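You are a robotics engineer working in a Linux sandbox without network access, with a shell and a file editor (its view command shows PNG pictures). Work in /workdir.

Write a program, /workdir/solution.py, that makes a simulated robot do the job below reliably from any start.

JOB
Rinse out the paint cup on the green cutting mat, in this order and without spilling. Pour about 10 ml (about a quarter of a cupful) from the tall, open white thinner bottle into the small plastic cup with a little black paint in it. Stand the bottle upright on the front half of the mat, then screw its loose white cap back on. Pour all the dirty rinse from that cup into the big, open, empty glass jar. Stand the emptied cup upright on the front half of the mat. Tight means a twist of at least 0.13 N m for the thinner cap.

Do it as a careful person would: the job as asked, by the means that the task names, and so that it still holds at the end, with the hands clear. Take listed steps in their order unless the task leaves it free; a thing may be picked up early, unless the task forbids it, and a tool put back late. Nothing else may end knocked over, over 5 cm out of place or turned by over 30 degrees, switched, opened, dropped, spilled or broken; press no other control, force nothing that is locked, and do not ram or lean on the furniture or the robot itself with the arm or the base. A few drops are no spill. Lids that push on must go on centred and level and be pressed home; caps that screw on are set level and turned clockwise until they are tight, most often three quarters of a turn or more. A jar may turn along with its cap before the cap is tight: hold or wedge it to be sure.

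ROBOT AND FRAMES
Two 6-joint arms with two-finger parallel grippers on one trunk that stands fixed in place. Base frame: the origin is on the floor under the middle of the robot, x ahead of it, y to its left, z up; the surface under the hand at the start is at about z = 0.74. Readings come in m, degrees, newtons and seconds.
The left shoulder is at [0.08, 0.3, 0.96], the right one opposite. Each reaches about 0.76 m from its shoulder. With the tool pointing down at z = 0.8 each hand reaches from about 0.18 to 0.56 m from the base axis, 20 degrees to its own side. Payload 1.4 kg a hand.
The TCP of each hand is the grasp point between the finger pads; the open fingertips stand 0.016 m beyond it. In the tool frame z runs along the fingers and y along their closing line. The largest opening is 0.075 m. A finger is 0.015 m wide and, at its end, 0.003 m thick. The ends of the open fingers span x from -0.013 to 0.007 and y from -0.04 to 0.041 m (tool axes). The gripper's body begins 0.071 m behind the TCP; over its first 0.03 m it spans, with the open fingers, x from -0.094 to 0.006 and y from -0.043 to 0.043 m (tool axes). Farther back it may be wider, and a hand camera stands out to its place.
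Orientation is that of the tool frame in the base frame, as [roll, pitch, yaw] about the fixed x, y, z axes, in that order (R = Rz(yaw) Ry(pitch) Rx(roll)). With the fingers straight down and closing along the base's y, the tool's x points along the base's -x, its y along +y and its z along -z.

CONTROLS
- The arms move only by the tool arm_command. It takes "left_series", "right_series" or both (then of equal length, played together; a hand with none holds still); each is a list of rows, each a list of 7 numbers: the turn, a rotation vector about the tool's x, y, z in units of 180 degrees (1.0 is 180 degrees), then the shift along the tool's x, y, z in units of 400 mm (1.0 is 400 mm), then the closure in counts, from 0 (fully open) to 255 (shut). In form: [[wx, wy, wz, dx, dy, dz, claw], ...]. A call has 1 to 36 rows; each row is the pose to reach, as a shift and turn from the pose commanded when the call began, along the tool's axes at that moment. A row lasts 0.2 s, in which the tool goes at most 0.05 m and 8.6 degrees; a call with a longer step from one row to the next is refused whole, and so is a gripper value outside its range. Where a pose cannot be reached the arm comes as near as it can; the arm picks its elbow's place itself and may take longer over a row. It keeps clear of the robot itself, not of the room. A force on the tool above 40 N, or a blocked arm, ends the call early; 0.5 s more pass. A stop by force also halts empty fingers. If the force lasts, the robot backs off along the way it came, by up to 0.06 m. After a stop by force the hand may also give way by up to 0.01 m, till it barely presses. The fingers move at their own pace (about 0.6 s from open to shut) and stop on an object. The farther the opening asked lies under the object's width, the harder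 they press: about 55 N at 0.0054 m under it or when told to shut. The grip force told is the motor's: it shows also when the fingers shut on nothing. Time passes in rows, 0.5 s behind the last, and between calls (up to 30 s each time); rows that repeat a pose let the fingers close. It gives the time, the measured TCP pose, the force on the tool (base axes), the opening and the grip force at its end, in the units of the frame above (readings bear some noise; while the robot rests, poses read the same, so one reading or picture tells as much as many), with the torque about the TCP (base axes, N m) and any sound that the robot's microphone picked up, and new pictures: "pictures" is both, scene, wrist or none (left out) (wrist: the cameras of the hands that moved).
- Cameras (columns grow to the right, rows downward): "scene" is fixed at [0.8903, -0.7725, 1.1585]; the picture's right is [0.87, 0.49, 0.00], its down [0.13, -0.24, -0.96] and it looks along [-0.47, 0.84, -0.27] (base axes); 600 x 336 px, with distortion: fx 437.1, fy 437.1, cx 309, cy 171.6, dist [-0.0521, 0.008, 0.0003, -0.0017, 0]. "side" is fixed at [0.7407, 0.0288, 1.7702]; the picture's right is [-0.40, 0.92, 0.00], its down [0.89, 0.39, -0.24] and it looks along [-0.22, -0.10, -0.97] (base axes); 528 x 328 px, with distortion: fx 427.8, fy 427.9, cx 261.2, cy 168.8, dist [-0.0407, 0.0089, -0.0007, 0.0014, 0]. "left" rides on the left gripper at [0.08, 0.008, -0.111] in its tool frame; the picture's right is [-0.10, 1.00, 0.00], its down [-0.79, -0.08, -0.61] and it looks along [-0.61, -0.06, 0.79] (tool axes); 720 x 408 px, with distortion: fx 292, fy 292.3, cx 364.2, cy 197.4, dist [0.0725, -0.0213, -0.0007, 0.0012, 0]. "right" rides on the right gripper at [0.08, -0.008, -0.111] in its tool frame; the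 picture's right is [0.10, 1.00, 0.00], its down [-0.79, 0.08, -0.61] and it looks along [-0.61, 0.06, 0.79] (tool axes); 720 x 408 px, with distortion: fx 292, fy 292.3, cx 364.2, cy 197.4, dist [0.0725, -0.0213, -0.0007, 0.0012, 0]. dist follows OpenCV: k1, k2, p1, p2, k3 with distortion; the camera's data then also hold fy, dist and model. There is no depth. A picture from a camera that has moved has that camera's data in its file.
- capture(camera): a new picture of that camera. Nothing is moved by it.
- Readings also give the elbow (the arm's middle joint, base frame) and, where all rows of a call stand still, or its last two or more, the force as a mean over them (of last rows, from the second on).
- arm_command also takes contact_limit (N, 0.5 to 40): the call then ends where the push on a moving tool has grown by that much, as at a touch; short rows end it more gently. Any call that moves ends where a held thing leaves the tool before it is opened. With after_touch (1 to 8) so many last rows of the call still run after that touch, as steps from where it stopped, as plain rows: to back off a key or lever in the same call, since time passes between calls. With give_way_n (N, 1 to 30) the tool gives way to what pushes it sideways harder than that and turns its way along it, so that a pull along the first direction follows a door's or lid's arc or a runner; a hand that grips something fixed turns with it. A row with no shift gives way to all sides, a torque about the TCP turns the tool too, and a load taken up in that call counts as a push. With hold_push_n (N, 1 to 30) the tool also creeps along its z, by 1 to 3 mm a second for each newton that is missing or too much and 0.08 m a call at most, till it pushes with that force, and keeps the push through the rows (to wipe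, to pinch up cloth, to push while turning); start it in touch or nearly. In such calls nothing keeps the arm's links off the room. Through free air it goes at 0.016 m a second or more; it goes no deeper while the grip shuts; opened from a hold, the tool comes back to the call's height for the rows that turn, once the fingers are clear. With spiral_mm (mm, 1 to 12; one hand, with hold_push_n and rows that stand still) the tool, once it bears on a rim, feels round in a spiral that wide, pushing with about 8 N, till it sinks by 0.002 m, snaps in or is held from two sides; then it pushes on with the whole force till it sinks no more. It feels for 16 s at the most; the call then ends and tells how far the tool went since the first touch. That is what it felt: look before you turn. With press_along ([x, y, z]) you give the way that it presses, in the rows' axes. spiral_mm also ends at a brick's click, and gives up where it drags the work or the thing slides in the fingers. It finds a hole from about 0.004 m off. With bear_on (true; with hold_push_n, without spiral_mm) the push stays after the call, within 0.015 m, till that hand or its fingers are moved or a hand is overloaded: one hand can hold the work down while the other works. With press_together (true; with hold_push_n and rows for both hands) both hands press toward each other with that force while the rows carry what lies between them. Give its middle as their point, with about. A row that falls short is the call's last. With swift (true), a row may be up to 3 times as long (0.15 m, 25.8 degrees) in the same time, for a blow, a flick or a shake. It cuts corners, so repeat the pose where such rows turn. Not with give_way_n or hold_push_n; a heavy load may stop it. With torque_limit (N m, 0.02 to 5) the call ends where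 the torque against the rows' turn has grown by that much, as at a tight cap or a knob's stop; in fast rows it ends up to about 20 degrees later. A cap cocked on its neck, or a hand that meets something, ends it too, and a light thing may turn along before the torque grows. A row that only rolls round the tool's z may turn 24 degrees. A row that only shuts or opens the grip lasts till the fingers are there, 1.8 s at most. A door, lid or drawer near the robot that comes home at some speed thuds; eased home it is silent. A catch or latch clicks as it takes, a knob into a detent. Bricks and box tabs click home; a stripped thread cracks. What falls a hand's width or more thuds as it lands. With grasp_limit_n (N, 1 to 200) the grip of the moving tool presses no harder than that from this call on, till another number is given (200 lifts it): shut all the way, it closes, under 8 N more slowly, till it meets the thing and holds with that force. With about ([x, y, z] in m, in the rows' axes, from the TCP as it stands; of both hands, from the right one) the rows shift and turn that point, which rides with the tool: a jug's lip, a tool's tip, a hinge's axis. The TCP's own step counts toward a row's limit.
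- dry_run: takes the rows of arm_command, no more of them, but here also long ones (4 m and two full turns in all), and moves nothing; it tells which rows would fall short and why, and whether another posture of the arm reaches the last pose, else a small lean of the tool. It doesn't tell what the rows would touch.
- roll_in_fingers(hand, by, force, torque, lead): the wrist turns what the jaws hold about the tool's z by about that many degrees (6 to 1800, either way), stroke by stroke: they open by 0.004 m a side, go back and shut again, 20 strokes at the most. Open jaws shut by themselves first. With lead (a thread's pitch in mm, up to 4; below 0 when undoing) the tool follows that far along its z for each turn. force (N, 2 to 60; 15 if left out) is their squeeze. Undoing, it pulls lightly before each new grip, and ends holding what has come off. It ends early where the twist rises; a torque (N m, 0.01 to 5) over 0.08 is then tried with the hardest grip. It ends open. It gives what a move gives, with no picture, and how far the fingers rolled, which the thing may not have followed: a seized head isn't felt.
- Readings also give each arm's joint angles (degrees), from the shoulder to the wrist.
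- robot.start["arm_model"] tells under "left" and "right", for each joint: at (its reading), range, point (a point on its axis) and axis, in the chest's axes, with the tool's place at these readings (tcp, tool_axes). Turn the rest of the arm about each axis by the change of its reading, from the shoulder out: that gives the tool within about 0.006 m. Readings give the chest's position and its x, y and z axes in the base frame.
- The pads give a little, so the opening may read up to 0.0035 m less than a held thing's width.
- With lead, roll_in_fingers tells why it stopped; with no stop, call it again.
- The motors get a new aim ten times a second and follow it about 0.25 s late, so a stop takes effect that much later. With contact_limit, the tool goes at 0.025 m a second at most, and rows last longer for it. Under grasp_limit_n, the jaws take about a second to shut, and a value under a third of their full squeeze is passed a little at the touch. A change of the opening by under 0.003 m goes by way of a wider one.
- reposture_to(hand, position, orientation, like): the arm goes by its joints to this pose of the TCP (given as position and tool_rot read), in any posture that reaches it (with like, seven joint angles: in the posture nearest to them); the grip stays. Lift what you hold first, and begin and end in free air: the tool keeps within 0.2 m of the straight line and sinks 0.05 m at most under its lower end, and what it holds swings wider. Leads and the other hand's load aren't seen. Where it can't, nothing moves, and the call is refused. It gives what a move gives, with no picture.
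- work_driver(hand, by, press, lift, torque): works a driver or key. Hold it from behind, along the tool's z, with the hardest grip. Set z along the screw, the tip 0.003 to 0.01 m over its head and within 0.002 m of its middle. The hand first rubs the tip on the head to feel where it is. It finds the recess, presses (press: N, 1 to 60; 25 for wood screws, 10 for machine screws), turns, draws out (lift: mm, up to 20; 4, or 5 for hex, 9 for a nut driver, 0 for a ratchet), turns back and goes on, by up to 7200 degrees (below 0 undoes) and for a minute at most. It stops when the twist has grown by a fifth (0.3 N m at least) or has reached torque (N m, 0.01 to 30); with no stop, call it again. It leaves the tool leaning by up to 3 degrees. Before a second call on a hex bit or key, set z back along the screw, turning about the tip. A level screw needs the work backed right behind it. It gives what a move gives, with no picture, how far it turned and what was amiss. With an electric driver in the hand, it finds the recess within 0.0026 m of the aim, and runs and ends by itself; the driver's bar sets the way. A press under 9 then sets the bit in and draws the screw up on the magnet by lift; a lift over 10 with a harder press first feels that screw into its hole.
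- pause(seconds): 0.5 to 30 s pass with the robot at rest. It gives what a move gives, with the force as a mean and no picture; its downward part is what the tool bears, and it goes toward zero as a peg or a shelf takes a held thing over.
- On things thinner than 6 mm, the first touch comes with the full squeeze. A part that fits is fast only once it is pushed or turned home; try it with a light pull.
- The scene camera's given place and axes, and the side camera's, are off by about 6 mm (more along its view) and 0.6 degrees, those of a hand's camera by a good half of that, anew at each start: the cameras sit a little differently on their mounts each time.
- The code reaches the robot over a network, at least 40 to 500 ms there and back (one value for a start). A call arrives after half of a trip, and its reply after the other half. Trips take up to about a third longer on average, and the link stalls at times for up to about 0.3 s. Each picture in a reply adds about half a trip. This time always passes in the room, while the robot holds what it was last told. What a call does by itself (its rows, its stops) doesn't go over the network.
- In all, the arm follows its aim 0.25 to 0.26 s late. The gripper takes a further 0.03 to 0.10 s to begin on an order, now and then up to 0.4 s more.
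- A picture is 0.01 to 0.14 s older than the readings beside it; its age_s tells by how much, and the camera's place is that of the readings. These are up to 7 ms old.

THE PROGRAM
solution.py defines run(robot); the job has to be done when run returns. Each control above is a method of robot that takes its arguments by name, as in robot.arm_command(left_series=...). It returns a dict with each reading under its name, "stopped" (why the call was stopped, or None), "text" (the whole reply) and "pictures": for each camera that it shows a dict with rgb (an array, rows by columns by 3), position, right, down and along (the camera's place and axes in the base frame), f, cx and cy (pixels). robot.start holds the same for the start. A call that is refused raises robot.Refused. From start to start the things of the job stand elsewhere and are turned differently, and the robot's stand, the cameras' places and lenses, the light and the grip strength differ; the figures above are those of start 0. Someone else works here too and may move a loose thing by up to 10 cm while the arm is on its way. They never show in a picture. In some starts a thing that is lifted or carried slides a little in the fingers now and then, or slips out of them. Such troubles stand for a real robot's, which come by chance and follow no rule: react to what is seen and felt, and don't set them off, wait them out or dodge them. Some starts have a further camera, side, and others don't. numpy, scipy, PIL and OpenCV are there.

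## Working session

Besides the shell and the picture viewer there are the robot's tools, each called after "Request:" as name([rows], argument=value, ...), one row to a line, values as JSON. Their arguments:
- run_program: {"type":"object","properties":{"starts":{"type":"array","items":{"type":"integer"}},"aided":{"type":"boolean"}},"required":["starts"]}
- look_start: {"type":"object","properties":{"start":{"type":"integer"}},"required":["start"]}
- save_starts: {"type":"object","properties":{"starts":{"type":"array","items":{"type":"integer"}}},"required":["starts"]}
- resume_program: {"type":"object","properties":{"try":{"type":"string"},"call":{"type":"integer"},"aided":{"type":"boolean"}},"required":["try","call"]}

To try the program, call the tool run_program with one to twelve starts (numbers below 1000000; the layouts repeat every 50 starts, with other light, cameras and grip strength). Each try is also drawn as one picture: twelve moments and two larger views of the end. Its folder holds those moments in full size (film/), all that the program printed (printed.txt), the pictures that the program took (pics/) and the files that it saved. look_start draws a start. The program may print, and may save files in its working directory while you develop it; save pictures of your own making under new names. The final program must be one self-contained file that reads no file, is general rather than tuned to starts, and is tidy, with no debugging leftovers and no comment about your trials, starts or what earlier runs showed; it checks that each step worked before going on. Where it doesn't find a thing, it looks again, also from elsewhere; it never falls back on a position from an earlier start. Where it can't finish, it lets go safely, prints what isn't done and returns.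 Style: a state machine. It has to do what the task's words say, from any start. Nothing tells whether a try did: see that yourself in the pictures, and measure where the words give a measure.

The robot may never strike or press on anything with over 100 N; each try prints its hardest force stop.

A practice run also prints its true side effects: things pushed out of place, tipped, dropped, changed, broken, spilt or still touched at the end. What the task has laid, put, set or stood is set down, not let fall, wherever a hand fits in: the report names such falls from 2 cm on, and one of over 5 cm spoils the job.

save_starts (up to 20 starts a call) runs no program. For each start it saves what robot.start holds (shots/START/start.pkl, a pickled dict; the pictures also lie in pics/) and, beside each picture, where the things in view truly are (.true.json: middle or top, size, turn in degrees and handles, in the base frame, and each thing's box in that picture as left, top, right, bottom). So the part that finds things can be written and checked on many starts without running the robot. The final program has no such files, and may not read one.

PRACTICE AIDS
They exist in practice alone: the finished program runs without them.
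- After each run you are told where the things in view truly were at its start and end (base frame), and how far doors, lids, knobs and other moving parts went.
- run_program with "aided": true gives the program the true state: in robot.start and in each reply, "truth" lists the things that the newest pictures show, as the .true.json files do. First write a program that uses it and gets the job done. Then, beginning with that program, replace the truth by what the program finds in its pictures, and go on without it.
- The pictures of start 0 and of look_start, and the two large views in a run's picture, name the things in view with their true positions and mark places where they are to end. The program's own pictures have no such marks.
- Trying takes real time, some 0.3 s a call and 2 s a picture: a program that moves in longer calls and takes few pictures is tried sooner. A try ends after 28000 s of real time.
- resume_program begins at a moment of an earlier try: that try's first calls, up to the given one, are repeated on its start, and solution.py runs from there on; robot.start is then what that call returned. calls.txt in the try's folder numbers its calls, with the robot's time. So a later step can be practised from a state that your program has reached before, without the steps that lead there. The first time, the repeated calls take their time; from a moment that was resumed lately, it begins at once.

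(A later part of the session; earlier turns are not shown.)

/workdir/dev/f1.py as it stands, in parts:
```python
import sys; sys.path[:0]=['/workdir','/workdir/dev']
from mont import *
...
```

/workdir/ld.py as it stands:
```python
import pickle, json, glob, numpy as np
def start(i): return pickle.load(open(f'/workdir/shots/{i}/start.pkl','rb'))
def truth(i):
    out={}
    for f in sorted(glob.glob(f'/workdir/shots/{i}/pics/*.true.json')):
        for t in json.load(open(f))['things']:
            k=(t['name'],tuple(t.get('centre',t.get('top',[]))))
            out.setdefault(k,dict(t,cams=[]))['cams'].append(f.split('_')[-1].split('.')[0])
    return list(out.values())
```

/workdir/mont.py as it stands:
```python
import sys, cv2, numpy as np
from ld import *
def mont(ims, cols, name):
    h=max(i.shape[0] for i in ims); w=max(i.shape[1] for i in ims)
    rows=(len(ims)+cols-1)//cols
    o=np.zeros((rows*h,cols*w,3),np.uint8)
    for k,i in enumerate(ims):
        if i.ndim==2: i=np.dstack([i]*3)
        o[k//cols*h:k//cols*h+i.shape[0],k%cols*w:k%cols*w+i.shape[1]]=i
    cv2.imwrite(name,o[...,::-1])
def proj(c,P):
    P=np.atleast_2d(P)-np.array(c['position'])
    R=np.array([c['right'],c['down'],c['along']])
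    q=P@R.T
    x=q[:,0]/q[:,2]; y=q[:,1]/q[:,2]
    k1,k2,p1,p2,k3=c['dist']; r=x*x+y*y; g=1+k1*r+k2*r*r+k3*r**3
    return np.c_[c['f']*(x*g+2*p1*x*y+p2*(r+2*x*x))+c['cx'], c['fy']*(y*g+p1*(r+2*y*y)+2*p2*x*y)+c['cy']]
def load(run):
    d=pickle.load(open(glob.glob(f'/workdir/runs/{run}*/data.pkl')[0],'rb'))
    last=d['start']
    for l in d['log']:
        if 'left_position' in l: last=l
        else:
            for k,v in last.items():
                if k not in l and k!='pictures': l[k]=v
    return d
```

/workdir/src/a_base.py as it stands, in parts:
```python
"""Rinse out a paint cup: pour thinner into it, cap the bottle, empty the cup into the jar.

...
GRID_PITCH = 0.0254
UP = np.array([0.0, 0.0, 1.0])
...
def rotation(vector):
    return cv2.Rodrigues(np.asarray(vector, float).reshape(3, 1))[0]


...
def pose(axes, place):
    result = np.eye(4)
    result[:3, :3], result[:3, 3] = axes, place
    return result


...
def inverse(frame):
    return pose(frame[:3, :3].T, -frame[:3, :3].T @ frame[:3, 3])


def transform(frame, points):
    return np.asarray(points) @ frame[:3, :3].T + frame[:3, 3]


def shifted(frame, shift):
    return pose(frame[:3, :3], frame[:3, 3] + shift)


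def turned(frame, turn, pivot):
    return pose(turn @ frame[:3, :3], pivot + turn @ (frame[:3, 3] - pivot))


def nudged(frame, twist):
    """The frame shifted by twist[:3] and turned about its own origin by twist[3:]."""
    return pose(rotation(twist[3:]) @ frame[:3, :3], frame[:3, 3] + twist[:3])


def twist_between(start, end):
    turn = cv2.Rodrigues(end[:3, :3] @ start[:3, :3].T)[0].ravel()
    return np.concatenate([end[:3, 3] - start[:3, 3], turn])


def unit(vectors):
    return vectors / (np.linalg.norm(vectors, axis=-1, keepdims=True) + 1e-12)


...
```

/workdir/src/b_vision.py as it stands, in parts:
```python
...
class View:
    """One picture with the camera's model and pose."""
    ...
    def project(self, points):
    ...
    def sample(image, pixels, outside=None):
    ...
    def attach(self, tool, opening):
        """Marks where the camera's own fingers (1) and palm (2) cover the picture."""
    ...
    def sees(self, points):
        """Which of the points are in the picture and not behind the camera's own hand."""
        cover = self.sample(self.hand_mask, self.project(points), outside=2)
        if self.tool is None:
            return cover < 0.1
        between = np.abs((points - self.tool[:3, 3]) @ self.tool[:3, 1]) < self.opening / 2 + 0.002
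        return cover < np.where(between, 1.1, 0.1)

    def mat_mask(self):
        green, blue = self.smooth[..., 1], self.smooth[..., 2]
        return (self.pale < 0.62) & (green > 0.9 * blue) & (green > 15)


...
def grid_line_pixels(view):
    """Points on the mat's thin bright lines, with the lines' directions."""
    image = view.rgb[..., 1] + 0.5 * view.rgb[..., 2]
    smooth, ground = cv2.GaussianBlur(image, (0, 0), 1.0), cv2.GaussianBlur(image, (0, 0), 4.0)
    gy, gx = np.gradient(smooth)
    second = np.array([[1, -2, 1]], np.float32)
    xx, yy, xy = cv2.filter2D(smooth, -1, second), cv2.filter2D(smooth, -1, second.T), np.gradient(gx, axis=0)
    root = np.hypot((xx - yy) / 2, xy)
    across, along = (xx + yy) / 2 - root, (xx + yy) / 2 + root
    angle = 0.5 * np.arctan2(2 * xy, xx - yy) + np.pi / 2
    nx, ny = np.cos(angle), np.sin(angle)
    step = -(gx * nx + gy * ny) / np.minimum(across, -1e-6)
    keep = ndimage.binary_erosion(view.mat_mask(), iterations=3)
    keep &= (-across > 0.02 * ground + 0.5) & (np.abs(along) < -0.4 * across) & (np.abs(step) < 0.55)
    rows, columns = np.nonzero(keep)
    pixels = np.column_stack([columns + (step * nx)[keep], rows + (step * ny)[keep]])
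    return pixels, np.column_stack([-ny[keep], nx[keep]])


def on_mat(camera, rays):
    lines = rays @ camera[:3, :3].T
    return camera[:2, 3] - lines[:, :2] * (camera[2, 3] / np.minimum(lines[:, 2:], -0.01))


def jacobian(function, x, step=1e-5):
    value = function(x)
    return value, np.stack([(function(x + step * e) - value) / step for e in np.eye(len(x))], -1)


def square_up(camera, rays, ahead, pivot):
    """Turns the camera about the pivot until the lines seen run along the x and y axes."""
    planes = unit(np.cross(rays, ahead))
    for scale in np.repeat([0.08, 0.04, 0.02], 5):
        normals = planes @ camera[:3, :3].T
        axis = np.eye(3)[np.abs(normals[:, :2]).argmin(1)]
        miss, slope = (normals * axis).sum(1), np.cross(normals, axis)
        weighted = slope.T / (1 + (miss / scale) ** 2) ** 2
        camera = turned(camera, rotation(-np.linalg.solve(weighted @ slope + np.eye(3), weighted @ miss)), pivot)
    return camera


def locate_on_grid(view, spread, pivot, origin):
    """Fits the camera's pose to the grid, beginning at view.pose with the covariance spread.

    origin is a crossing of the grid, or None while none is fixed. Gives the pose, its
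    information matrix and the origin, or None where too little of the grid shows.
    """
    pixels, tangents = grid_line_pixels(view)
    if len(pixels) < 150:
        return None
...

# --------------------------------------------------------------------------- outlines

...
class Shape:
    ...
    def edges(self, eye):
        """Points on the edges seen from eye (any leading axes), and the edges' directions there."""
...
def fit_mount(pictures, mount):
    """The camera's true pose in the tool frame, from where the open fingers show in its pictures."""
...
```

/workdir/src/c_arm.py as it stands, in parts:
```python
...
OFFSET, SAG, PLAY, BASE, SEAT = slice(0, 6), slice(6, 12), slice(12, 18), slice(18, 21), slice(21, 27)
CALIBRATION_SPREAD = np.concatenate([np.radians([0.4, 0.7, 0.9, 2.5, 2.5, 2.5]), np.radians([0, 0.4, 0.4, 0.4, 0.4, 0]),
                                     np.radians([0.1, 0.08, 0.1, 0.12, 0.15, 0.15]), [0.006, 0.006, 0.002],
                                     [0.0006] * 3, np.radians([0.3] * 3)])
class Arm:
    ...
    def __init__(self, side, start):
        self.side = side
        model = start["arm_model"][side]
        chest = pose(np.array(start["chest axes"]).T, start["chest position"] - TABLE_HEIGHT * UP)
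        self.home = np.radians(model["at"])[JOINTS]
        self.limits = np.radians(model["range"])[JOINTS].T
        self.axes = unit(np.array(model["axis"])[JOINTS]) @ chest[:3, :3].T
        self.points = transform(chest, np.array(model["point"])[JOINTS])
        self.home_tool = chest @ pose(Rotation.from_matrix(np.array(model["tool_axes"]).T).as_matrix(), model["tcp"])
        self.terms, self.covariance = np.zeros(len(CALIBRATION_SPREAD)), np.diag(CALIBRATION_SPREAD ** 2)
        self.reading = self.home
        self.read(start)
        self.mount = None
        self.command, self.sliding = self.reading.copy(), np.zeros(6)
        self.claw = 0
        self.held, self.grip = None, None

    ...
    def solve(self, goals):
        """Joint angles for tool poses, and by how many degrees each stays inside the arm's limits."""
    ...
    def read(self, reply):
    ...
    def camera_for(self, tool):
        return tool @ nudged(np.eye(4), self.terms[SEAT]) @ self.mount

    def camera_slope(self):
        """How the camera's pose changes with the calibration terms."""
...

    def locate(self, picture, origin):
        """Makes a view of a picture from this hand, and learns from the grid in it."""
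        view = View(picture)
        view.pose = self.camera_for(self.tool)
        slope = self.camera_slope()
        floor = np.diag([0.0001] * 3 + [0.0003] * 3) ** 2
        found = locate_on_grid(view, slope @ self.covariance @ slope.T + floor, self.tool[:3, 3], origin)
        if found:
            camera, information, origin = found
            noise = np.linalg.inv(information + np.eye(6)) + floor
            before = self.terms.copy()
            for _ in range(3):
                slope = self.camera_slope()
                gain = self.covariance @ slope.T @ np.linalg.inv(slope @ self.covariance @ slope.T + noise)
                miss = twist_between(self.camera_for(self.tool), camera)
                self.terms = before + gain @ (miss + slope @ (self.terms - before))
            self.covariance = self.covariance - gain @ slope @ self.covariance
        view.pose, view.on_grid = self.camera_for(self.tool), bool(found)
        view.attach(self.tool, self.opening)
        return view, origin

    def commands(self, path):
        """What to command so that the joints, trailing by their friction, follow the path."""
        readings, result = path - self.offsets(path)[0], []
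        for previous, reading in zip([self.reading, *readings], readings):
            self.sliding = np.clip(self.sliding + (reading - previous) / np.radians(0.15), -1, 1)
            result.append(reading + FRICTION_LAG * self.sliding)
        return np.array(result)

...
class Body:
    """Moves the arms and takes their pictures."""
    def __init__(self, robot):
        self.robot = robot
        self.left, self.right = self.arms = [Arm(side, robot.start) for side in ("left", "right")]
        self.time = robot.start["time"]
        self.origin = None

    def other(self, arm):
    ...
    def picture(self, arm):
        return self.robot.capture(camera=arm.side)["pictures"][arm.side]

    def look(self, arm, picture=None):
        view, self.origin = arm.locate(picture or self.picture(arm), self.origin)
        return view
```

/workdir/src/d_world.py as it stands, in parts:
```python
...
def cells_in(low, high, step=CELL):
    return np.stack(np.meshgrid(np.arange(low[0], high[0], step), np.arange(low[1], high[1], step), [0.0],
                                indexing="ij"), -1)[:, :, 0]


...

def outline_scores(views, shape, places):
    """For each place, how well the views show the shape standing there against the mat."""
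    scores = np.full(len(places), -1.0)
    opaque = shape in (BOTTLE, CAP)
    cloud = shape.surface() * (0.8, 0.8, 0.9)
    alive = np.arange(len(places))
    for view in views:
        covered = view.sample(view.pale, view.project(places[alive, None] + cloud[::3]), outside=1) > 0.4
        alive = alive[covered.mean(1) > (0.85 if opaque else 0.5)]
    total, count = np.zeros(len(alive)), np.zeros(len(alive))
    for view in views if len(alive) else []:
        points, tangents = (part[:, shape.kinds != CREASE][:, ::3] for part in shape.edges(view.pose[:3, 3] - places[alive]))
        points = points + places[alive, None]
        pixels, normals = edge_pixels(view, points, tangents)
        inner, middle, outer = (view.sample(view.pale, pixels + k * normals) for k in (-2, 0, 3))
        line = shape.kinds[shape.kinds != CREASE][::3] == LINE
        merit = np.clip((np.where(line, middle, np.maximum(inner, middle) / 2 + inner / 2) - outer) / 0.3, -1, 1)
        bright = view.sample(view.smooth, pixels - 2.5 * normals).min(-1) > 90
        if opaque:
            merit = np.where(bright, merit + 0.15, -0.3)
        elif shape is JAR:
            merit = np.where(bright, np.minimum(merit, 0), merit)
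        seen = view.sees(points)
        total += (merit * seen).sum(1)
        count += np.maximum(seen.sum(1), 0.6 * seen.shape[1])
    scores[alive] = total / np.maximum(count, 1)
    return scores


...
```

```bash
cd /workdir && ls runs/007_start0 runs/007_start0/pics && cat > dev/h.py <<'EOF'
import sys; sys.path[:0]=['/workdir','/workdir/dev']
from mont import *
import time
for f in sorted(glob.glob('/workdir/src/[a-y]_*.py')): exec(compile(open(f).read(),f,'exec'))
np.set_printoptions(suppress=True,linewidth=200)
class Fake:
    class Refused(Exception): pass
    def __init__(s,start): s.start=start
S7=[0,1,2,3,7,8,14,20,27,31,36,43]
def tr(i):
    t={}
    for x in truth(i%50): t.setdefault(x['name'],np.array(x.get('centre',x.get('top'))))
    m=t['green cutting mat']
    return dict(mat=m[:2],bottle=t['thinner bottle'][:2],cup=t['paint cup'][:2],jar=t['waste jar'][:2],cap=m[:2]+(0.05,0.01),spare=m[:2]+(-0.014,0.095))
def survey(i,verbose=False):
    d=pickle.load(open(f'/workdir/runs/007_start{i}/data.pkl','rb'))
    b=Body(Fake(d['start'])); views=[]
    for arm in b.arms:
        v=View(d['start']['pictures'][arm.side]); m=inverse(arm.tool)@v.pose
        arm.mount=fit_mount([r['pictures'][arm.side] for r in d['replies']],m)
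        if verbose: print(arm.side,'mount',(twist_between(m,arm.mount)*([1000]*3+[57.3]*3)).round(1))
    for r in d['replies']:
        for arm in b.arms:
            arm.read(r); t0=arm.tool; v=b.look(arm,r['pictures'][arm.side]); v.side=arm.side; views.append(v)
            if verbose: print(arm.side,v.on_grid,(twist_between(t0,arm.tool)*([1000]*3+[57.3]*3)).round(1), (arm.terms[BASE]*1000).round(1), np.degrees(arm.terms[OFFSET]).round(1))
    return d,b,views
def u8(v): return np.ascontiguousarray(v.rgb.clip(0,255).astype(np.uint8))
def draw_shape(im,v,shape,frame,scale=1,org=(0,0),col=(255,0,0)):
    p,t=shape.edges(transform(inverse(frame),v.pose[:3,3])); px=v.project(transform(frame,p))
    for x,y in (px-org+0.5)*scale-0.5: cv2.circle(im,(int(round(x)),int(round(y))),1 if scale>2 else 0,col,-1)
def crop(v,centre,half,size=320,shapes=(),flip=True):
    c=v.project(np.array(centre)); hp=int(half*v.matrix[0,0]/((centre-v.pose[:3,3])@v.pose[:3,2]))+1
    org=c.round().astype(int)-hp; s=size/(2*hp)
    im=np.pad(u8(v),((900,900),(900,900),(0,0)))[org[1]+900:org[1]+900+2*hp,org[0]+900:org[0]+900+2*hp]
    im=cv2.resize(im,(size,size),interpolation=cv2.INTER_CUBIC)
    for sh,fr in shapes: draw_shape(im,v,sh,fr,s,org)
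    return im[::-1,::-1] if flip else im
EOF
cat > dev/h1.py <<'EOF'
from h import *
for i in S7:
    t=time.time(); print('start',i); d,b,views=survey(i,True); print(b.origin%GRID_PITCH*1000, (b.origin-tr(i)['mat'])%GRID_PITCH*1000, time.time()-t)
EOF
cd dev && python h1.py
```

```text
runs/007_start0:
calls.txt
data.pkl
film
film.png
pics
printed.txt
solution.py

runs/007_start0/pics:
000_left.json
000_left.png
000_right.json
000_right.png
000_scene.json
000_scene.png
000_side.json
000_side.png
001_left.json
001_left.png
001_right.json
001_right.png
002_left.json
002_left.png
002_right.json
002_right.png
start 0
left mount [-2.4  2.9  4.5 -0.4  0.2 -0.2]
right mount [-1.3  2.1 -0.  -0.4 -0.2  0.2]
left False [0. 0. 0. 0. 0. 0.] [0. 0. 0.] [0. 0. 0. 0. 0. 0.]
right False [0. 0. 0. 0. 0. 0.] [0. 0. 0.] [0. 0. 0. 0. 0. 0.]
left True [ 6.   1.  -2.4  2.2  1.4  0. ] [11.1 -6.   0.8] [ 0.   0.3 -0.1  2.   1.2 -0.3]
right True [ 6.  -1.5  5.3  1.9 -3.8  1.7] [-7.1 -6.4 -0.4] [-0.2 -0.4 -0.1 -2.9 -2.  -1.4]
[22.7367751 18.9308614] [16.9367751 17.3308614] 0.23034358024597168
start 1
left mount [-6.3  0.7  4.9 -0.3 -0.1 -0.1]
right mount [-2.5  2.   5.6  0.1 -0.1 -0.1]
left False [0. 0. 0. 0. 0. 0.] [0. 0. 0.] [0. 0. 0. 0. 0. 0.]
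right True [-6.4  6.5  6.3  2.3 -3.  -0.8] [-14.7  -0.4  -0.5] [ 0.1 -0.8  0.1 -2.5 -0.9  1.2]
left True [18.9  8.6 -2.4  1.5  2.5  1.2] [24.7  1.5  1.2] [-0.4  0.5 -0.5  2.6  0.2  0.7]
right True [ 0.2 -0.4 -1.  -0.1 -0.2  0.2] [-16.8  -1.1  -0.3] [ 0.1 -0.6 -0.  -2.8 -0.8  1.2]
[13.20512881 24.11447215] [ 6.60512881 22.51447215] 0.21407294273376465
start 2
left mount [ 3.5 -0.7 -1.1  0.  -0.1 -0.2]
right mount [-3.8  2.3  5.8  0.1 -0.2  0.1]
left False [0. 0. 0. 0. 0. 0.] [0. 0. 0.] [0. 0. 0. 0. 0. 0.]
right True [-13.7  14.3   3.8   1.7  -1.6  -0.8] [-16.5   8.6  -0.4] [ 0.3 -0.7  0.2 -1.3 -0.6  1.4]
left True [10.1 -6.7 -1.5 -0.   2.6  1.8] [17.  -6.9  1.1] [-0.1  0.5 -0.5  1.9 -0.9  1.9]
right True [ 0.5  0.  -0.6 -0.1 -0.2  0.2] [-17.9   8.   -0.1] [ 0.4 -0.6  0.1 -1.6 -0.5  1.3]
[5.41843595 9.30713929] [24.21843595  7.70713929] 0.19162368774414062
start 3
left mount [ 0.5 -4.1  4.7 -0.  -0.  -0.1]
right mount [ 3.9  2.8 -0.5  0.1  0.1  0.1]
left False [0. 0. 0. 0. 0. 0.] [0. 0. 0.] [0. 0. 0. 0. 0. 0.]
right False [0. 0. 0. 0. 0. 0.] [0. 0. 0.] [0. 0. 0. 0. 0. 0.]
left True [-2.6 -5.7  2.   2.3 -2.1 -2.5] [-7.5 -9.8 -0.1] [ 0.4 -0.2 -0.  -0.5  2.3 -2.7]
right True [-3.9 -6.  -0.6 -0.8  2.   2.5] [ 4.6 -2.7  0.5] [-0.   0.1 -0.1  2.4 -0.2 -2.6]
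[14.15137865 17.15022781] [ 7.55137865 16.35022781] 0.1903691291809082
start 7
left mount [ 6.   0.7 -1.  -0.  -0.1 -0.3]
right mount [ 0.2 -0.4  3.6  0.3 -0.1 -0.2]
left False [0. 0. 0. 0. 0. 0.] [0. 0. 0.] [0. 0. 0. 0. 0. 0.]
right False [0. 0. 0. 0. 0. 0.] [0. 0. 0.] [0. 0. 0. 0. 0. 0.]
left True [ 6.1  5.  -2.1  0.8  2.2  0.6] [13.   0.5  0.8] [-0.2  0.2 -0.1  2.  -0.2  0.5]
right True [ 5.  -0.1 -2.1 -2.2  3.8 -0.7] [18.3  5.6  1.3] [ 0.1  0.5 -0.4  3.6  2.   0.5]
[24.29068908 24.21400566] [18.49068908 21.81400566] 0.1868600845336914
start 8
left mount [ 5.4  2.  -0.9 -0.  -0.2 -0.1]
right mount [ 1.4 -1.4  0.2 -0.3 -0.2  0.4]
left False [0. 0. 0. 0. 0. 0.] [0. 0. 0.] [0. 0. 0. 0. 0. 0.]
right False [0. 0. 0. 0. 0. 0.] [0. 0. 0.] [0. 0. 0. 0. 0. 0.]
left True [ 9.5  9.5  1.9 -1.5 -1.2  1. ] [ 3.7 12.6 -0.3] [-0.4 -0.2  0.  -1.6 -0.4  0.7]
right True [ 10.5 -12.2   0.4  -0.4   1.6  -1. ] [14.4 -9.7  0.9] [-0.3  0.5 -0.5  1.6  0.3  0.7]
[ 5.86088298 10.64683265] [23.86088298  9.04683265] 0.19231748580932617
start 14
left mount [-4.9  0.5 -1.  -0.4 -0.1 -0.1]
right mount [ 0.1  1.5  5.1 -0.2 -0.1  0. ]
left True [-10.9  -9.6   5.2  -3.5  -3.2   0. ] [-19.5   3.7  -1. ] [ 0.4 -0.6  0.3 -4.1  0.2  0.4]
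right True [-3.5  8.1  4.7  0.5 -2.4 -3.8] [-10.2   7.6   0. ] [ 0.1 -0.5 -0.2 -1.1  1.7  3.5]
left True [ 0.6  0.4  0.2 -0.1 -0.5 -0.3] [-20.9   4.3  -1.1] [ 0.3 -0.7  0.4 -4.5  0.3  0.1]
right True [ 0.   0.  -0.4 -0.5  0.   0. ] [-10.5   7.6   0.1] [ 0.4 -0.5 -0.2 -1.1  2.2  3.7]
[15.55567798  2.58513325] [8.15567798 0.98513325] 0.18217015266418457
start 20
left mount [-3.3 -2.1  4.1 -0.4 -0.4 -0. ]
right mount [ 1.9  1.7  1.7  0.3 -0.2 -0.1]
left False [0. 0. 0. 0. 0. 0.] [0. 0. 0.] [0. 0. 0. 0. 0. 0.]
right True [-9.3 10.5  3.   1.8 -1.1 -0.7] [-10.9   5.   -0.2] [ 0.1 -0.6  0.  -0.6 -1.3  1.3]
left True [18.3 12.6 -1.8  2.7 -0.8 -0.9] [13.7  3.3  0.4] [-0.3  0.3 -0.2  0.8  2.2 -1.8]
right True [ 0.4 -0.2 -0.7  0.  -0.1  0.1] [-12.4   4.7  -0. ] [ 0.1 -0.4 -0.1 -0.9 -1.3  1.3]
[10.66291437  7.35868146] [3.26291437 4.95868146] 0.1926589012145996
start 27
left mount [-0.5  2.   0.1 -0.2 -0.3 -0.2]
right mount [-2.6 -0.8  4.8  0.2  0.2  0.1]
left False [0. 0. 0. 0. 0. 0.] [0. 0. 0.] [0. 0. 0. 0. 0. 0.]
right False [0. 0. 0. 0. 0. 0.] [0. 0. 0.] [0. 0. 0. 0. 0. 0.]
left True [ 8.6  5.3  2.   0.5 -1.7  0.6] [2.2 3.2 0. ] [-0.1 -0.1 -0.2 -1.1  1.1  0.1]
right True [  9.5 -17.    0.6   0.7   0.7   1.7] [ 11.5 -15.5   0.6] [-0.5  0.1 -0.3  1.  -1.3 -2. ]
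[1.28502243 4.46031758] [20.88502243  3.66031758] 0.1897749900817871
start 31
left mount [ 2.9  2.7 -1.9  0.  -0.1 -0.2]
right mount [ 1.1  0.8  0.6  0.2 -0.2  0. ]
left False [0. 0. 0. 0. 0. 0.] [0. 0. 0.] [0. 0. 0. 0. 0. 0.]
right False [0. 0. 0. 0. 0. 0.] [0. 0. 0.] [0. 0. 0. 0. 0. 0.]
left True [ 5.5 -0.4 -4.4  4.6  1.7 -2.6] [ 12.  -13.2   1. ] [ 0.2  0.6 -0.2  3.3  2.4 -2.9]
right True [ 3.5 -6.7  3.3 -1.2 -1.8  0.8] [-2.2 -2.8  0. ] [-0.1 -0.2 -0.2 -1.   1.1 -1.1]
[21.50935789 14.99635912] [14.90935789 13.39635912] 0.17677998542785645
start 36
left mount [ 2.9 -1.8 -0.8 -0.4 -0.1 -0.1]
right mount [ 1.5  2.3  4.  -0.  -0.  -0.2]
left False [0. 0. 0. 0. 0. 0.] [0. 0. 0.] [0. 0. 0. 0. 0. 0.]
right False [0. 0. 0. 0. 0. 0.] [0. 0. 0.] [0. 0. 0. 0. 0. 0.]
left True [ 4.   3.6 -0.   1.  -0.5 -0.2] [2.2 0.3 0.1] [-0.   0.  -0.   0.1  1.  -0.5]
right True [ 4.1  3.3  3.3 -0.6 -1.7 -0.3] [-1.8  4.2 -0. ] [ 0.1 -0.2 -0.2 -1.3  0.5  0.3]
[21.74688953  1.0609598 ] [15.94688953 24.0609598 ] 0.18450260162353516
start 43
left mount [-1.1  1.7 -4.9 -0.1 -0.  -0.2]
right mount [ 3.5  1.6 -4.6  0.3 -0.1 -0.4]
left False [0. 0. 0. 0. 0. 0.] [0. 0. 0.] [0. 0. 0. 0. 0. 0.]
right True [-10.8   6.8   0.8   2.7   0.8  -2.5] [-7.   0.2 -0.1] [ 0.  -0.3  0.1  0.1 -1.9  3.2]
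left True [-9.3  1.5  4.9  0.5 -3.7  0.1] [-18.7   0.5  -0.8] [ 0.2 -0.8  0.3 -2.3  2.2 -0.2]
right True [ 0.1  0.1  0.4 -0.2 -0.3  0.2] [-7.   0.5 -0.2] [ 0.1 -0.4  0.2 -0.  -1.7  3.2]
[9.85609582 2.67971377] [2.45609582 1.87971377] 0.1799638271331787
```

```bash
cd /workdir/dev && cat > h2.py <<'EOF'
from h import *
ims=[]
for i in (0,):
    d,b,views=survey(i)
    for v in views:
        im=u8(v); px,_=grid_line_pixels(v)
        for x,y in px: im[int(round(y)),int(round(x))]=(255,0,0)
        ims.append(im[::-1,::-1])
mont(ims,2,'/workdir/v/a.png')
EOF
rm -f ../v/a.png; python h2.py
```

```text
(no output)
```

View /workdir/v/a.png

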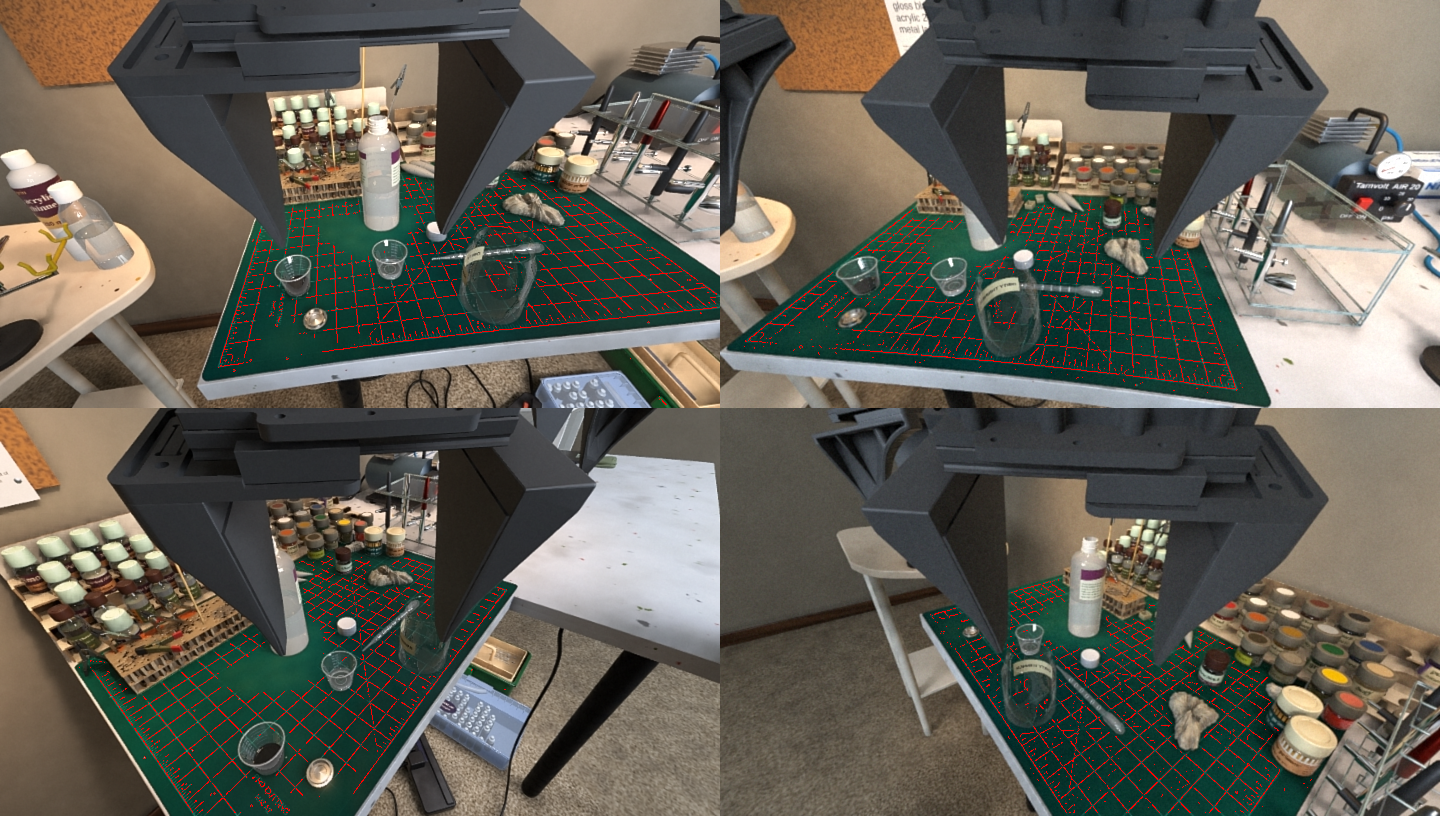

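```bash
cd /workdir && python - <<'EOF'
import re
s=open('src/b_vision.py').read()
old=s[s.index('def locate_on_grid'):s.index('# --------------------------------------------------------------------------- outlines')]
new='''def locate_on_grid(view, spread):
    """Fits the camera's pose to the grid, beginning at view.pose with the covariance spread.

    Gives the pose, its information matrix and the crossing of the grid that goes with the pose,
    or None where too little of the grid shows.
    """
    pixels, tangents = grid_line_pixels(view)
    if len(pixels) < 150:
        return None
    rays, ahead, beside = (view.rays(pixels + step) for step in (0, tangents, tangents[:, ::-1] * (1, -1)))
    uncalibrated = np.trace(spread[3:, 3:]) > np.radians(1.5) ** 2
    camera = square_up(view.pose, rays, ahead) if uncalibrated else view.pose
    places = on_mat(camera, rays)
    course = np.abs(unit(on_mat(camera, ahead) - places))
    family = np.eye(2, dtype=bool)[course.argmin(1)]
    pixel_size = np.abs(on_mat(camera, beside) - places)[family]
    keep = (course.min(1) < 0.25) & (pixel_size < 0.004) & (pixel_size > 1e-4) & (rays @ camera[2, :3] < -0.12)
    if family[keep].sum(0).min() < (200 if uncalibrated else 30):
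        return None
    rays, family, pixel_size, offsets = rays[keep], family[keep], pixel_size[keep], places[keep] - camera[:2, 3]

    scales = 1 + np.linspace(-1, 1, 61) * (0.03 if uncalibrated else 0.005) / max(camera[2, 3], 0.03)
    waves = np.array([[np.exp(2j * np.pi * scale * offsets[family[:, k], k] / GRID_PITCH).sum() for k in (0, 1)]
                      for scale in scales])
    best = np.abs(waves).sum(1).argmax()
    crossing = camera[:2, 3] + np.angle(waves[best]) / (2 * np.pi) * GRID_PITCH
    camera = shifted(camera, camera[2, 3] * (scales[best] - 1) * UP)

    prior = np.linalg.inv(9 * spread)
    trust = min(2.0, 1500 / len(rays))
    for scale in np.repeat([2.0, 1.0, 0.6], 3):
        lines, slope = jacobian(lambda twist: (on_mat(nudged(camera, twist), rays) - crossing)[family], np.zeros(6))
        miss = off_grid(lines) / pixel_size
        slope /= pixel_size[:, None]
        weighted = trust * slope.T / (1 + (miss / scale) ** 2) ** 2
        information = weighted @ slope
        pull = prior @ twist_between(camera, view.pose)
        camera = nudged(camera, np.linalg.solve(information + prior, pull - weighted @ miss))
    hits, by_chance = np.abs(miss) < 0.8, 1.6 * pixel_size / GRID_PITCH
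    view.dbg = [(int(f.sum()), round(float(np.mean((hits - by_chance)[f])), 2)) for f in family.T]
    return (camera, information, crossing) if min(np.mean((hits - by_chance)[f]) for f in family.T) > 0.2 else None


'''
s=s.replace(old,new)
s=s.replace('''def square_up(camera, rays, ahead, pivot):
    """Turns the camera about the pivot until the lines seen run along the x and y axes."""''','''def off_grid(lengths):
    return (lengths + GRID_PITCH / 2) % GRID_PITCH - GRID_PITCH / 2


def square_up(camera, rays, ahead):
    """Turns the camera until the lines seen run along the x and y axes."""''')
s=s.replace("camera = turned(camera, rotation(-np.linalg.solve(weighted @ slope + np.eye(3), weighted @ miss)), pivot)","camera = nudged(camera, np.r_[0, 0, 0, -np.linalg.solve(weighted @ slope + np.eye(3), weighted @ miss)])")
open('src/b_vision.py','w').write(s)
s=open('src/c_arm.py').read()
old=s[s.index('    def locate(self'):s.index('    def commands(self')]
new='''    def learn(self, camera, noise):
        """Adjusts the calibration to a measured camera pose with the covariance noise."""
        before = self.terms.copy()
        for _ in range(3):
            slope = self.camera_slope()
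            gain = self.covariance @ slope.T @ np.linalg.inv(slope @ self.covariance @ slope.T + noise)
            miss = twist_between(self.camera_for(self.tool), camera)
            self.terms = before + gain @ (miss + slope @ (self.terms - before))
        self.covariance = self.covariance - gain @ slope @ self.covariance

    def locate(self, picture, origin):
        """Makes a view of a picture from this hand, and learns from the grid in it.

        origin is a crossing of the grid; the first picture that shows the grid fixes it.
        """
        view = View(picture)
        view.pose = self.camera_for(self.tool)
        slope = self.camera_slope()
        floor = np.diag([0.0001] * 3 + [0.0003] * 3) ** 2
        found = locate_on_grid(view, slope @ self.covariance @ slope.T + floor)
        if found:
            camera, information, crossing = found
            noise = np.linalg.inv(information + np.eye(6)) + floor
            # Turn and height come first: they tell which cell of the grid lies under the camera.
            self.learn(camera, 4 * noise + np.diag([1, 1, 0, 0, 0, 0]))
            expected = (self.camera_for(self.tool) - camera)[:2, 3]
            origin = crossing + expected if origin is None else origin
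            view.slide = off_grid(origin - crossing - expected)
            self.learn(shifted(camera, [*expected + off_grid(origin - crossing - expected), 0]), noise)
        view.pose, view.on_grid = self.camera_for(self.tool), bool(found)
        view.attach(self.tool, self.opening)
        return view, origin

'''
s=s.replace(old,new)
open('src/c_arm.py','w').write(s)
s=open('dev/h.py').read()
s=s.replace("print(arm.side,v.on_grid,","print(arm.side,v.on_grid,v.dbg,(v.slide*1000).round(1),")
s=s.replace("if verbose: print(arm.side,'mount'","if verbose>1: print(arm.side,'mount'")
open('dev/h.py','w').write(s)
EOF
cd dev; python h1.py
```

```text
start 0Traceback (most recent call last):
  File "/workdir/dev/h1.py", line 3, in <module>
    t=time.time(); print('start',i); d,b,views=survey(i,True); print(b.origin%GRID_PITCH*1000, (b.origin-tr(i)['mat'])%GRID_PITCH*1000, time.time()-t)
                                               ~~~~~~^^^^^^^^
  File "/workdir/dev/h.py", line 25, in survey
    if verbose: print(arm.side,v.on_grid,v.dbg,(v.slide*1000).round(1),(twist_between(t0,arm.tool)*([1000]*3+[57.3]*3)).round(1), (arm.terms[BASE]*1000).round(1), np.degrees(arm.terms[OFFSET]).round(1))
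                                                ^^^^^^^
AttributeError: 'View' object has no attribute 'slide'. Did you mean: 'side'?
```

```bash
cd /workdir/dev && sed -i 's/(v.slide\*1000)/(getattr(v,"slide",np.zeros(2))*1000)/' h.py && python h1.py | cut -c1-150
```

```text
start 0
left False [(1989, 0.05), (2010, 0.18)] [0. 0.] [0. 0. 0. 0. 0. 0.] [0. 0. 0.] [0. 0. 0. 0. 0. 0.]
right False [(1945, 0.04), (1990, 0.35)] [0. 0.] [0. 0. 0. 0. 0. 0.] [0. 0. 0.] [0. 0. 0. 0. 0. 0.]
left True [(1809, 0.83), (1587, 0.86)] [0. 0.] [-6.8  7.9 -2.2  2.3  1.6  0. ] [ 0.  -0.   0.1] [ 0.   0.1  0.2  2.1  1.2 -0.3]
right True [(1690, 0.85), (1465, 0.83)] [ 3.6 -1.1] [18.2  5.4  5.2  2.  -3.9  1.7] [ 2.9 -0.9  0.1] [-0.  -0.1 -0.4 -3.1 -2.  -1.2]
[9.76192786 0.5591038 ] [ 3.96192786 24.3591038 ] 0.20938348770141602
start 1
left False [(1989, 0.03), (1939, 0.11)] [0. 0.] [0. 0. 0. 0. 0. 0.] [0. 0. 0.] [0. 0. 0. 0. 0. 0.]
right True [(1825, 0.76), (1954, 0.74)] [0. 0.] [12.7  7.6  6.2  2.3 -3.2 -0.8] [-0. -0.  0.] [-0.  -0.2 -0.4 -2.9 -0.9  1.1]
left True [(1931, 0.83), (1633, 0.86)] [-1.1  3.5] [-12.1   9.7  -2.1   1.5   2.8   1.2] [-0.9  2.8  0.1] [-0.1  0.   0.3  2.8  0.2  1.1]
right True [(1474, 0.82), (1356, 0.77)] [0.2 0.3] [ 0.1  0.5  0.  -0.1 -0.1  0.2] [ 0.1 -0.  -0. ] [ 0.1 -0.3 -0.3 -3.  -0.8  1.1]
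[ 7.09839715 25.20870129] [ 0.49839715 23.60870129] 0.19871163368225098
start 2
left False [(2134, 0.03), (1880, 0.16)] [0. 0.] [0. 0. 0. 0. 0. 0.] [0. 0. 0.] [0. 0. 0. 0. 0. 0.]
right True [(2243, 0.84), (2258, 0.82)] [0. 0.] [ 7.1  5.   3.7  1.6 -1.8 -0.8] [-0. -0.  0.] [-0.  -0.2 -0.3 -1.6 -0.6  1.1]
left True [(1762, 0.82), (1523, 0.85)] [-8.7  7.5] [-19.2   9.1  -1.2   0.1   2.9   1.7] [-7.2  6.1 -0.3] [-0.1 -0.2  0.4  2.2 -0.9  1.9]
right True [(1919, 0.87), (1573, 0.85)] [0.7 0.5] [ 0.5  0.9  0.4 -0.1 -0.1  0.2] [0.8 0.  0.2] [ 0.1 -0.3 -0.1 -1.7 -0.5  1.1]
[ 1.12894281 25.31407119] [19.92894281 23.71407119] 0.18300509452819824
start 3
left False [(1908, 0.02), (2004, 0.2)] [0. 0.] [0. 0. 0. 0. 0. 0.] [0. 0. 0.] [0. 0. 0. 0. 0. 0.]
right False [(1935, 0.05), (2248, 0.32)] [0. 0.] [0. 0. 0. 0. 0. 0.] [0. 0. 0.] [0. 0. 0. 0. 0. 0.]
left True [(1575, 0.82), (1343, 0.82)] [0. 0.] [ 6.7  6.4  2.   2.4 -2.1 -2.5] [-0.   0.   0.1] [ 0.1 -0.1 -0.1 -0.5  2.3 -3.1]
right True [(2047, 0.86), (1701, 0.86)] [-10.3   9. ] [-19.7   6.2  -0.5  -0.7   2.2   2.5] [-8.3  7.4 -0. ] [ 0.3 -0.2  0.3  2.5 -0.2 -2.2]
[23.56636973  4.0374477 ] [16.96636973  3.2374477 ] 0.18224143981933594
start 7
left False [(1780, 0.06), (1785, 0.25)] [0. 0.] [0. 0. 0. 0. 0. 0.] [0. 0. 0.] [0. 0. 0. 0. 0. 0.]
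right False [(1749, 0.06), (2111, 0.28)] [0. 0.] [0. 0. 0. 0. 0. 0.] [0. 0. 0.] [0. 0. 0. 0. 0. 0.]
left True [(1400, 0.82), (1309, 0.85)] [0. 0.] [-9.3  3.6 -1.9  0.8  2.4  0.6] [ 0.  -0.   0.1] [-0.   0.1  0.2  2.2 -0.2  0.7]
right True [(2108, 0.87), (1727, 0.87)] [6.7 5.7] [-10.4  -1.5  -1.8  -2.2   4.   -0.7] [5.6 4.6 0.6] [0.1 0.2 0.  3.8 2.  0.5]
[ 8.61900937 22.82486493] [ 2.81900937 20.42486493] 0.18027615547180176
start 8
left False [(2207, 0.57), (1989, 0.07)] [0. 0.] [0. 0. 0. 0. 0. 0.] [0. 0. 0.] [0. 0. 0. 0. 0. 0.]
right False [(2111, 0.07), (2091, 0.33)] [0. 0.] [0. 0. 0. 0. 0. 0.] [0. 0. 0.] [0. 0. 0. 0. 0. 0.]
left True [(1861, 0.85), (1525, 0.85)] [0. 0.] [ 5.2 -5.8  1.9 -1.6 -1.2  1. ] [-0.   0.  -0.1] [-0.  -0.1 -0.1 -1.7 -0.4  1.1]
right True [(1907, 0.86), (1564, 0.86)] [-11.2  -1.3] [-18.9  -2.5   0.7  -0.3   1.9  -1. ] [-8.6 -0.9 -0. ] [-0.  -0.4  0.3  2.   0.3  0.9]
[ 1.4822804  20.49892195] [19.4822804  18.89892195] 0.17974138259887695
start 14
left True [(1731, 0.85), (1844, 0.83)] [0. 0.] [ 13.3 -14.9   5.   -3.6  -3.4   0. ] [-0.   0.  -0.4] [ 0.  -0.1 -0.3 -4.4  0.2 -0. ]
right True [(2349, 0.8), (2260, 0.8)] [11.9  2.6] [20.7  2.8  4.6  0.4 -2.6 -3.8] [9.1 1.8 0.5] [-0.1  0.2 -0.6 -1.6  1.8  3.2]
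left True [(1500, 0.86), (1243, 0.88)] [ 0.1 -0.7] [ 0.  -0.6  0.4 -0.  -0.3 -0.3] [-0.1 -0.3 -0.5] [ 0.1 -0.3 -0.1 -4.7  0.3 -0.1]
right True [(1983, 0.83), (1705, 0.82)] [0.8 0.7] [-0.2  1.2  0.8 -0.5  0.1 -0. ] [11.7  2.9  0.4] [ 0.2 -0.1 -0.5 -1.3  2.3  3.5]
[14.68758478 22.54763042] [ 7.28758478 20.94763042] 0.1901414394378662
start 20
left False [(1927, 0.04), (2009, 0.25)] [0. 0.] [0. 0. 0. 0. 0. 0.] [0. 0. 0.] [0. 0. 0. 0. 0. 0.]
right True [(2188, 0.79), (2156, 0.78)] [0. 0.] [ 4.8  5.2  3.   1.8 -1.2 -0.7] [-0.   0.   0.1] [-0.  -0.1 -0.2 -1.  -1.3  1.2]
left True [(1856, 0.86), (1501, 0.88)] [ 6.2 -1.1] [ 7.4  7.3 -1.6  2.6 -0.7 -0.9] [ 5.  -0.9  0.2] [-0.1  0.2 -0.   0.9  2.2 -1.5]
right True [(1695, 0.83), (1474, 0.81)] [0.4 0.1] [ 0.4  0.4  0.3  0.  -0.1  0.1] [ 0.4 -0.   0.2] [ 0.  -0.2 -0.2 -1.  -1.3  1.2]
[24.96940818  1.99857549] [17.56940818 24.99857549] 0.18837594985961914
start 27
left False [(2031, 0.43), (1919, 0.09)] [0. 0.] [0. 0. 0. 0. 0. 0.] [0. 0. 0.] [0. 0. 0. 0. 0. 0.]
right False [(2047, 0.07), (2264, 0.23)] [0. 0.] [0. 0. 0. 0. 0. 0.] [0. 0. 0.] [0. 0. 0. 0. 0. 0.]
left True [(1751, 0.86), (1511, 0.87)] [0. 0.] [ 5.9  1.2  2.   0.5 -1.6  0.6] [-0.  0. -0.] [-0.  -0.1 -0.1 -1.1  1.1  0.3]
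right True [(1882, 0.86), (1607, 0.85)] [11.3  1.3] [6.9 3.9 0.6 0.8 0.8 1.7] [9.5 1.1 0.7] [ 0.   0.1 -0.3  1.  -1.3 -1.4]
[23.95670851  0.21806032] [18.15670851 24.81806032] 0.18487906455993652
start 31
left False [(1543, 0.07), (1627, 0.28)] [0. 0.] [0. 0. 0. 0. 0. 0.] [0. 0. 0.] [0. 0. 0. 0. 0. 0.]
right False [(2137, 0.06), (2273, 0.34)] [0. 0.] [0. 0. 0. 0. 0. 0.] [0. 0. 0.] [0. 0. 0. 0. 0. 0.]
left True [(1270, 0.85), (1212, 0.86)] [0. 0.] [-8.8 15.7 -4.1  4.7  1.9 -2.6] [ 0.  -0.   0.1] [ 0.1  0.2  0.3  3.5  2.4 -3.1]
right True [(1900, 0.87), (1698, 0.85)] [  8.  -12.5] [ 14.2 -15.7   3.2  -1.2  -1.9   0.8] [  6.4 -10.3   0.4] [-0.3  0.  -0.5 -1.1  1.1 -1.4]
[6.93182688 5.87288151] [0.33182688 4.27288151] 0.17953062057495117
start 36
left False [(1828, 0.56), (1872, 0.07)] [0. 0.] [0. 0. 0. 0. 0. 0.] [0. 0. 0.] [0. 0. 0. 0. 0. 0.]
right False [(2408, 0.06), (2308, 0.31)] [0. 0.] [0. 0. 0. 0. 0. 0.] [0. 0. 0.] [0. 0. 0. 0. 0. 0.]
left True [(1756, 0.86), (1492, 0.87)] [0. 0.] [ 1.4  2.9 -0.   1.  -0.5 -0.2] [-0.  0.  0.] [ 0.  -0.   0.   0.1  1.  -0.4]
right True [(1963, 0.85), (1695, 0.84)] [-4.8  4.7] [ 1.5  2.7  3.3 -0.6 -1.7 -0.3] [-4.   3.8 -0.2] [ 0.1 -0.3 -0.1 -1.3  0.6  0.3]
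[19.13108848  0.4112709 ] [13.33108848 23.4112709 ] 0.19067168235778809
start 43
left False [(1847, 0.54), (1822, 0.06)] [0. 0.] [0. 0. 0. 0. 0. 0.] [0. 0. 0.] [0. 0. 0. 0. 0. 0.]
right True [(2103, 0.83), (2056, 0.82)] [0. 0.] [-1.9  7.2  0.8  2.7  0.8 -2.5] [0.  0.  0.1] [-0.1 -0.  -0.1 -0.1 -1.9  3.1]
left True [(1556, 0.87), (1297, 0.86)] [10.4  1.6] [24.5  1.8  4.6  0.5 -4.1  0.2] [8.3 1.5 0.3] [-0.1  0.  -0.6 -2.7  2.2 -0.6]
right True [(1739, 0.85), (1531, 0.85)] [0.2 0.3] [ 0.   0.5  0.8 -0.2 -0.2  0.2] [ 1.2  0.9 -0.1] [ 0.  -0.3  0.1 -0.  -1.6  3.1]
[18.85323912  3.01986712] [11.45323912  2.21986712] 0.17508792877197266
```

```bash
cd /workdir && python - <<'EOF'
s=open('src/b_vision.py').read()
old=s[s.index("    smooth, ground = cv2.GaussianBlur(image"):s.index("    root = np.hypot((xx - yy)")]
new='''    ground = cv2.GaussianBlur(image, (0, 0), 4.0)
    gx, gy, xx, yy, xy = (ndimage.gaussian_filter(image, 1.1, order, truncate=5)
                          for order in ((0, 1), (1, 0), (0, 2), (2, 0), (1, 1)))
'''
s=s.replace(old,new)
open('src/b_vision.py','w').write(s)
s=open('src/c_arm.py').read()
old=s[s.index('    def locate(self'):s.index('    def commands(self')]
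new='''    def locate(self, picture):
        """Makes a view of a picture from this hand, and learns from the grid in it."""
        view = View(picture)
        view.pose = self.camera_for(self.tool)
        slope = self.camera_slope()
        floor = np.diag([0.0001] * 3 + [0.0003] * 3) ** 2
        found = locate_on_grid(view, slope @ self.covariance @ slope.T + floor)
        if found:
            camera, information, crossing = found
            noise = np.linalg.inv(information + np.eye(6)) + floor
            # Turn and height come first: they tell which cell of the grid lies under the camera.
            self.learn(camera, 4 * noise + np.diag([1, 1, 0, 0, 0, 0]))
            slide = (self.camera_for(self.tool) - camera)[:2, 3]
            if self.crossing is None:
                self.crossing = crossing + slide
            slide += off_grid(self.crossing - crossing - slide)
            self.learn(shifted(camera, [*slide, 0]), noise)
        view.pose, view.on_grid = self.camera_for(self.tool), bool(found)
        view.attach(self.tool, self.opening)
        return view

'''
s=s.replace(old,new)
s=s.replace("        self.mount = None\n","        self.mount, self.crossing = None, None\n").replace("[0.006, 0.006, 0.002]","[0.015, 0.015, 0.002]")
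s=s.replace("        self.origin = None\n","")
s=s.replace('''        view, self.origin = arm.locate(picture or self.picture(arm), self.origin)
        return view
''','''        return arm.locate(picture or self.picture(arm))
''')
open('src/c_arm.py','w').write(s)
s=open('src/d_world.py').read()
s=s.replace('''def outline_scores(''','''def green_votes(views, cells):
    """1 where any view shows bare mat, -1 where all that see the cell show something else, else 0."""
    seen = np.array([view.sees(cells) for view in views])
    green = np.array([view.sample(view.mat_mask().astype(np.float32), view.project(cells)) > 0.5 for view in views])
    return 2 * (seen & green).any(0) - 1 * seen.any(0)


def frame_shift(views, other_views, phase):
    """The shift, phase plus whole cells of the grid, that lays the other views' mat on the views' mat."""
    cells = cells_in((0.2, -0.7), (1.0, 0.7), 0.004)
    votes = green_votes(views, cells)
    shifts = [np.append(phase + GRID_PITCH * np.array(whole), 0) for whole in itertools.product((-1, 0, 1), repeat=2)]
    frame_shift.dbg = [int((votes * green_votes(other_views, cells - shift) < 0).sum()) for shift in shifts]
    return min(shifts, key=lambda shift: (votes * green_votes(other_views, cells - shift) < 0).sum())


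def outline_scores(''')
open('src/d_world.py','w').write(s)
s=open('dev/h.py').read()
s=s.replace("    return d,b,views","""    L,R=views[0::2],views[1::2]
    sh=frame_shift(L,R,off_grid(b.left.crossing-b.right.crossing)); b.right.terms[BASE]+=sh; b.right.crossing+=sh[:2]
    for v in R: v.pose=shifted(v.pose,sh); v.tool=shifted(v.tool,sh)
    b.sh=sh
    return d,b,views""")
open('dev/h.py','w').write(s)
EOF
cd dev; cat > h1.py <<'EOF'
from h import *
for i in S7:
    t=time.time(); d,b,views=survey(i); print(i,[min(x[1] for x in v.dbg) for v in views],(b.sh*1000).round(1), frame_shift.dbg, ((b.left.crossing-tr(i)['mat'])%GRID_PITCH*1000).round(1), round(time.time()-t,2))
EOF
python h1.py
```

```text
0 [0.05, 0.1, 0.83, 0.83] [  3.5 -26.6   0. ] [5814, 6313, 6964, 4908, 5366, 5930, 5292, 5674, 6194] [ 4.  24.3] 0.42
1 [0.02, 0.74, 0.83, 0.77] [-24.4 -28.9   0. ] [5034, 5608, 7000, 5121, 5856, 7127, 5785, 6420, 7538] [ 1.5 20.1] 0.41
2 [0.03, 0.18, 0.82, 0.85] [  9.7 -31.9   0. ] [5753, 6087, 7073, 4444, 5018, 6177, 4902, 5156, 6176] [ 3.2 16.2] 0.39
3 [0.04, 0.01, 0.81, 0.85] [-35.7 -16.5   0. ] [4796, 5866, 7516, 4843, 5704, 7271, 5389, 6266, 7682] [16.9  3.2] 0.39
7 [0.08, 0.09, 0.81, 0.87] [  6.7 -19.7   0. ] [7758, 9199, 10460, 7135, 8675, 10030, 7603, 9088, 10246] [ 2.8 20.5] 0.45
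8 [0.09, 0.17, 0.85, 0.86] [-11.3 -26.7   0. ] [5212, 5434, 6379, 4119, 4224, 5520, 4819, 4739, 5542] [19.4 18.9] 0.45
14 [0.83, 0.79, 0.86, 0.81] [11.8  2.5  0. ] [4871, 4502, 6365, 3748, 2468, 4984, 5618, 4596, 6133] [ 7.3 20.8] 0.46
20 [0.09, 0.78, 0.86, 0.81] [ -6.2 -24.4   0. ] [5047, 5947, 7120, 3714, 4682, 6303, 5037, 5807, 7125] [11.4  0.6] 0.47
27 [0.1, 0.1, 0.86, 0.85] [-14.1   1.3   0. ] [4336, 3567, 4825, 5445, 4642, 5548, 6993, 6042, 6672] [18.1 24.8] 0.46
31 [0.78, 0.14, 0.85, 0.85] [-16.3  10.3   0. ] [4107, 3673, 5687, 4343, 3900, 5486, 6022, 5335, 6317] [1.4 1.7] 0.45
36 [0.82, 0.07, 0.85, 0.85] [19.7  3.1  0. ] [5695, 5381, 6726, 4573, 3758, 5648, 4489, 3624, 5133] [12.4 21.8] 0.48
43 [0.83, 0.82, 0.86, 0.84] [15.8 -3.1  0. ] [6062, 6108, 7319, 4698, 4488, 6173, 3577, 2404, 4786] [ 1.9 24.5] 0.45
```

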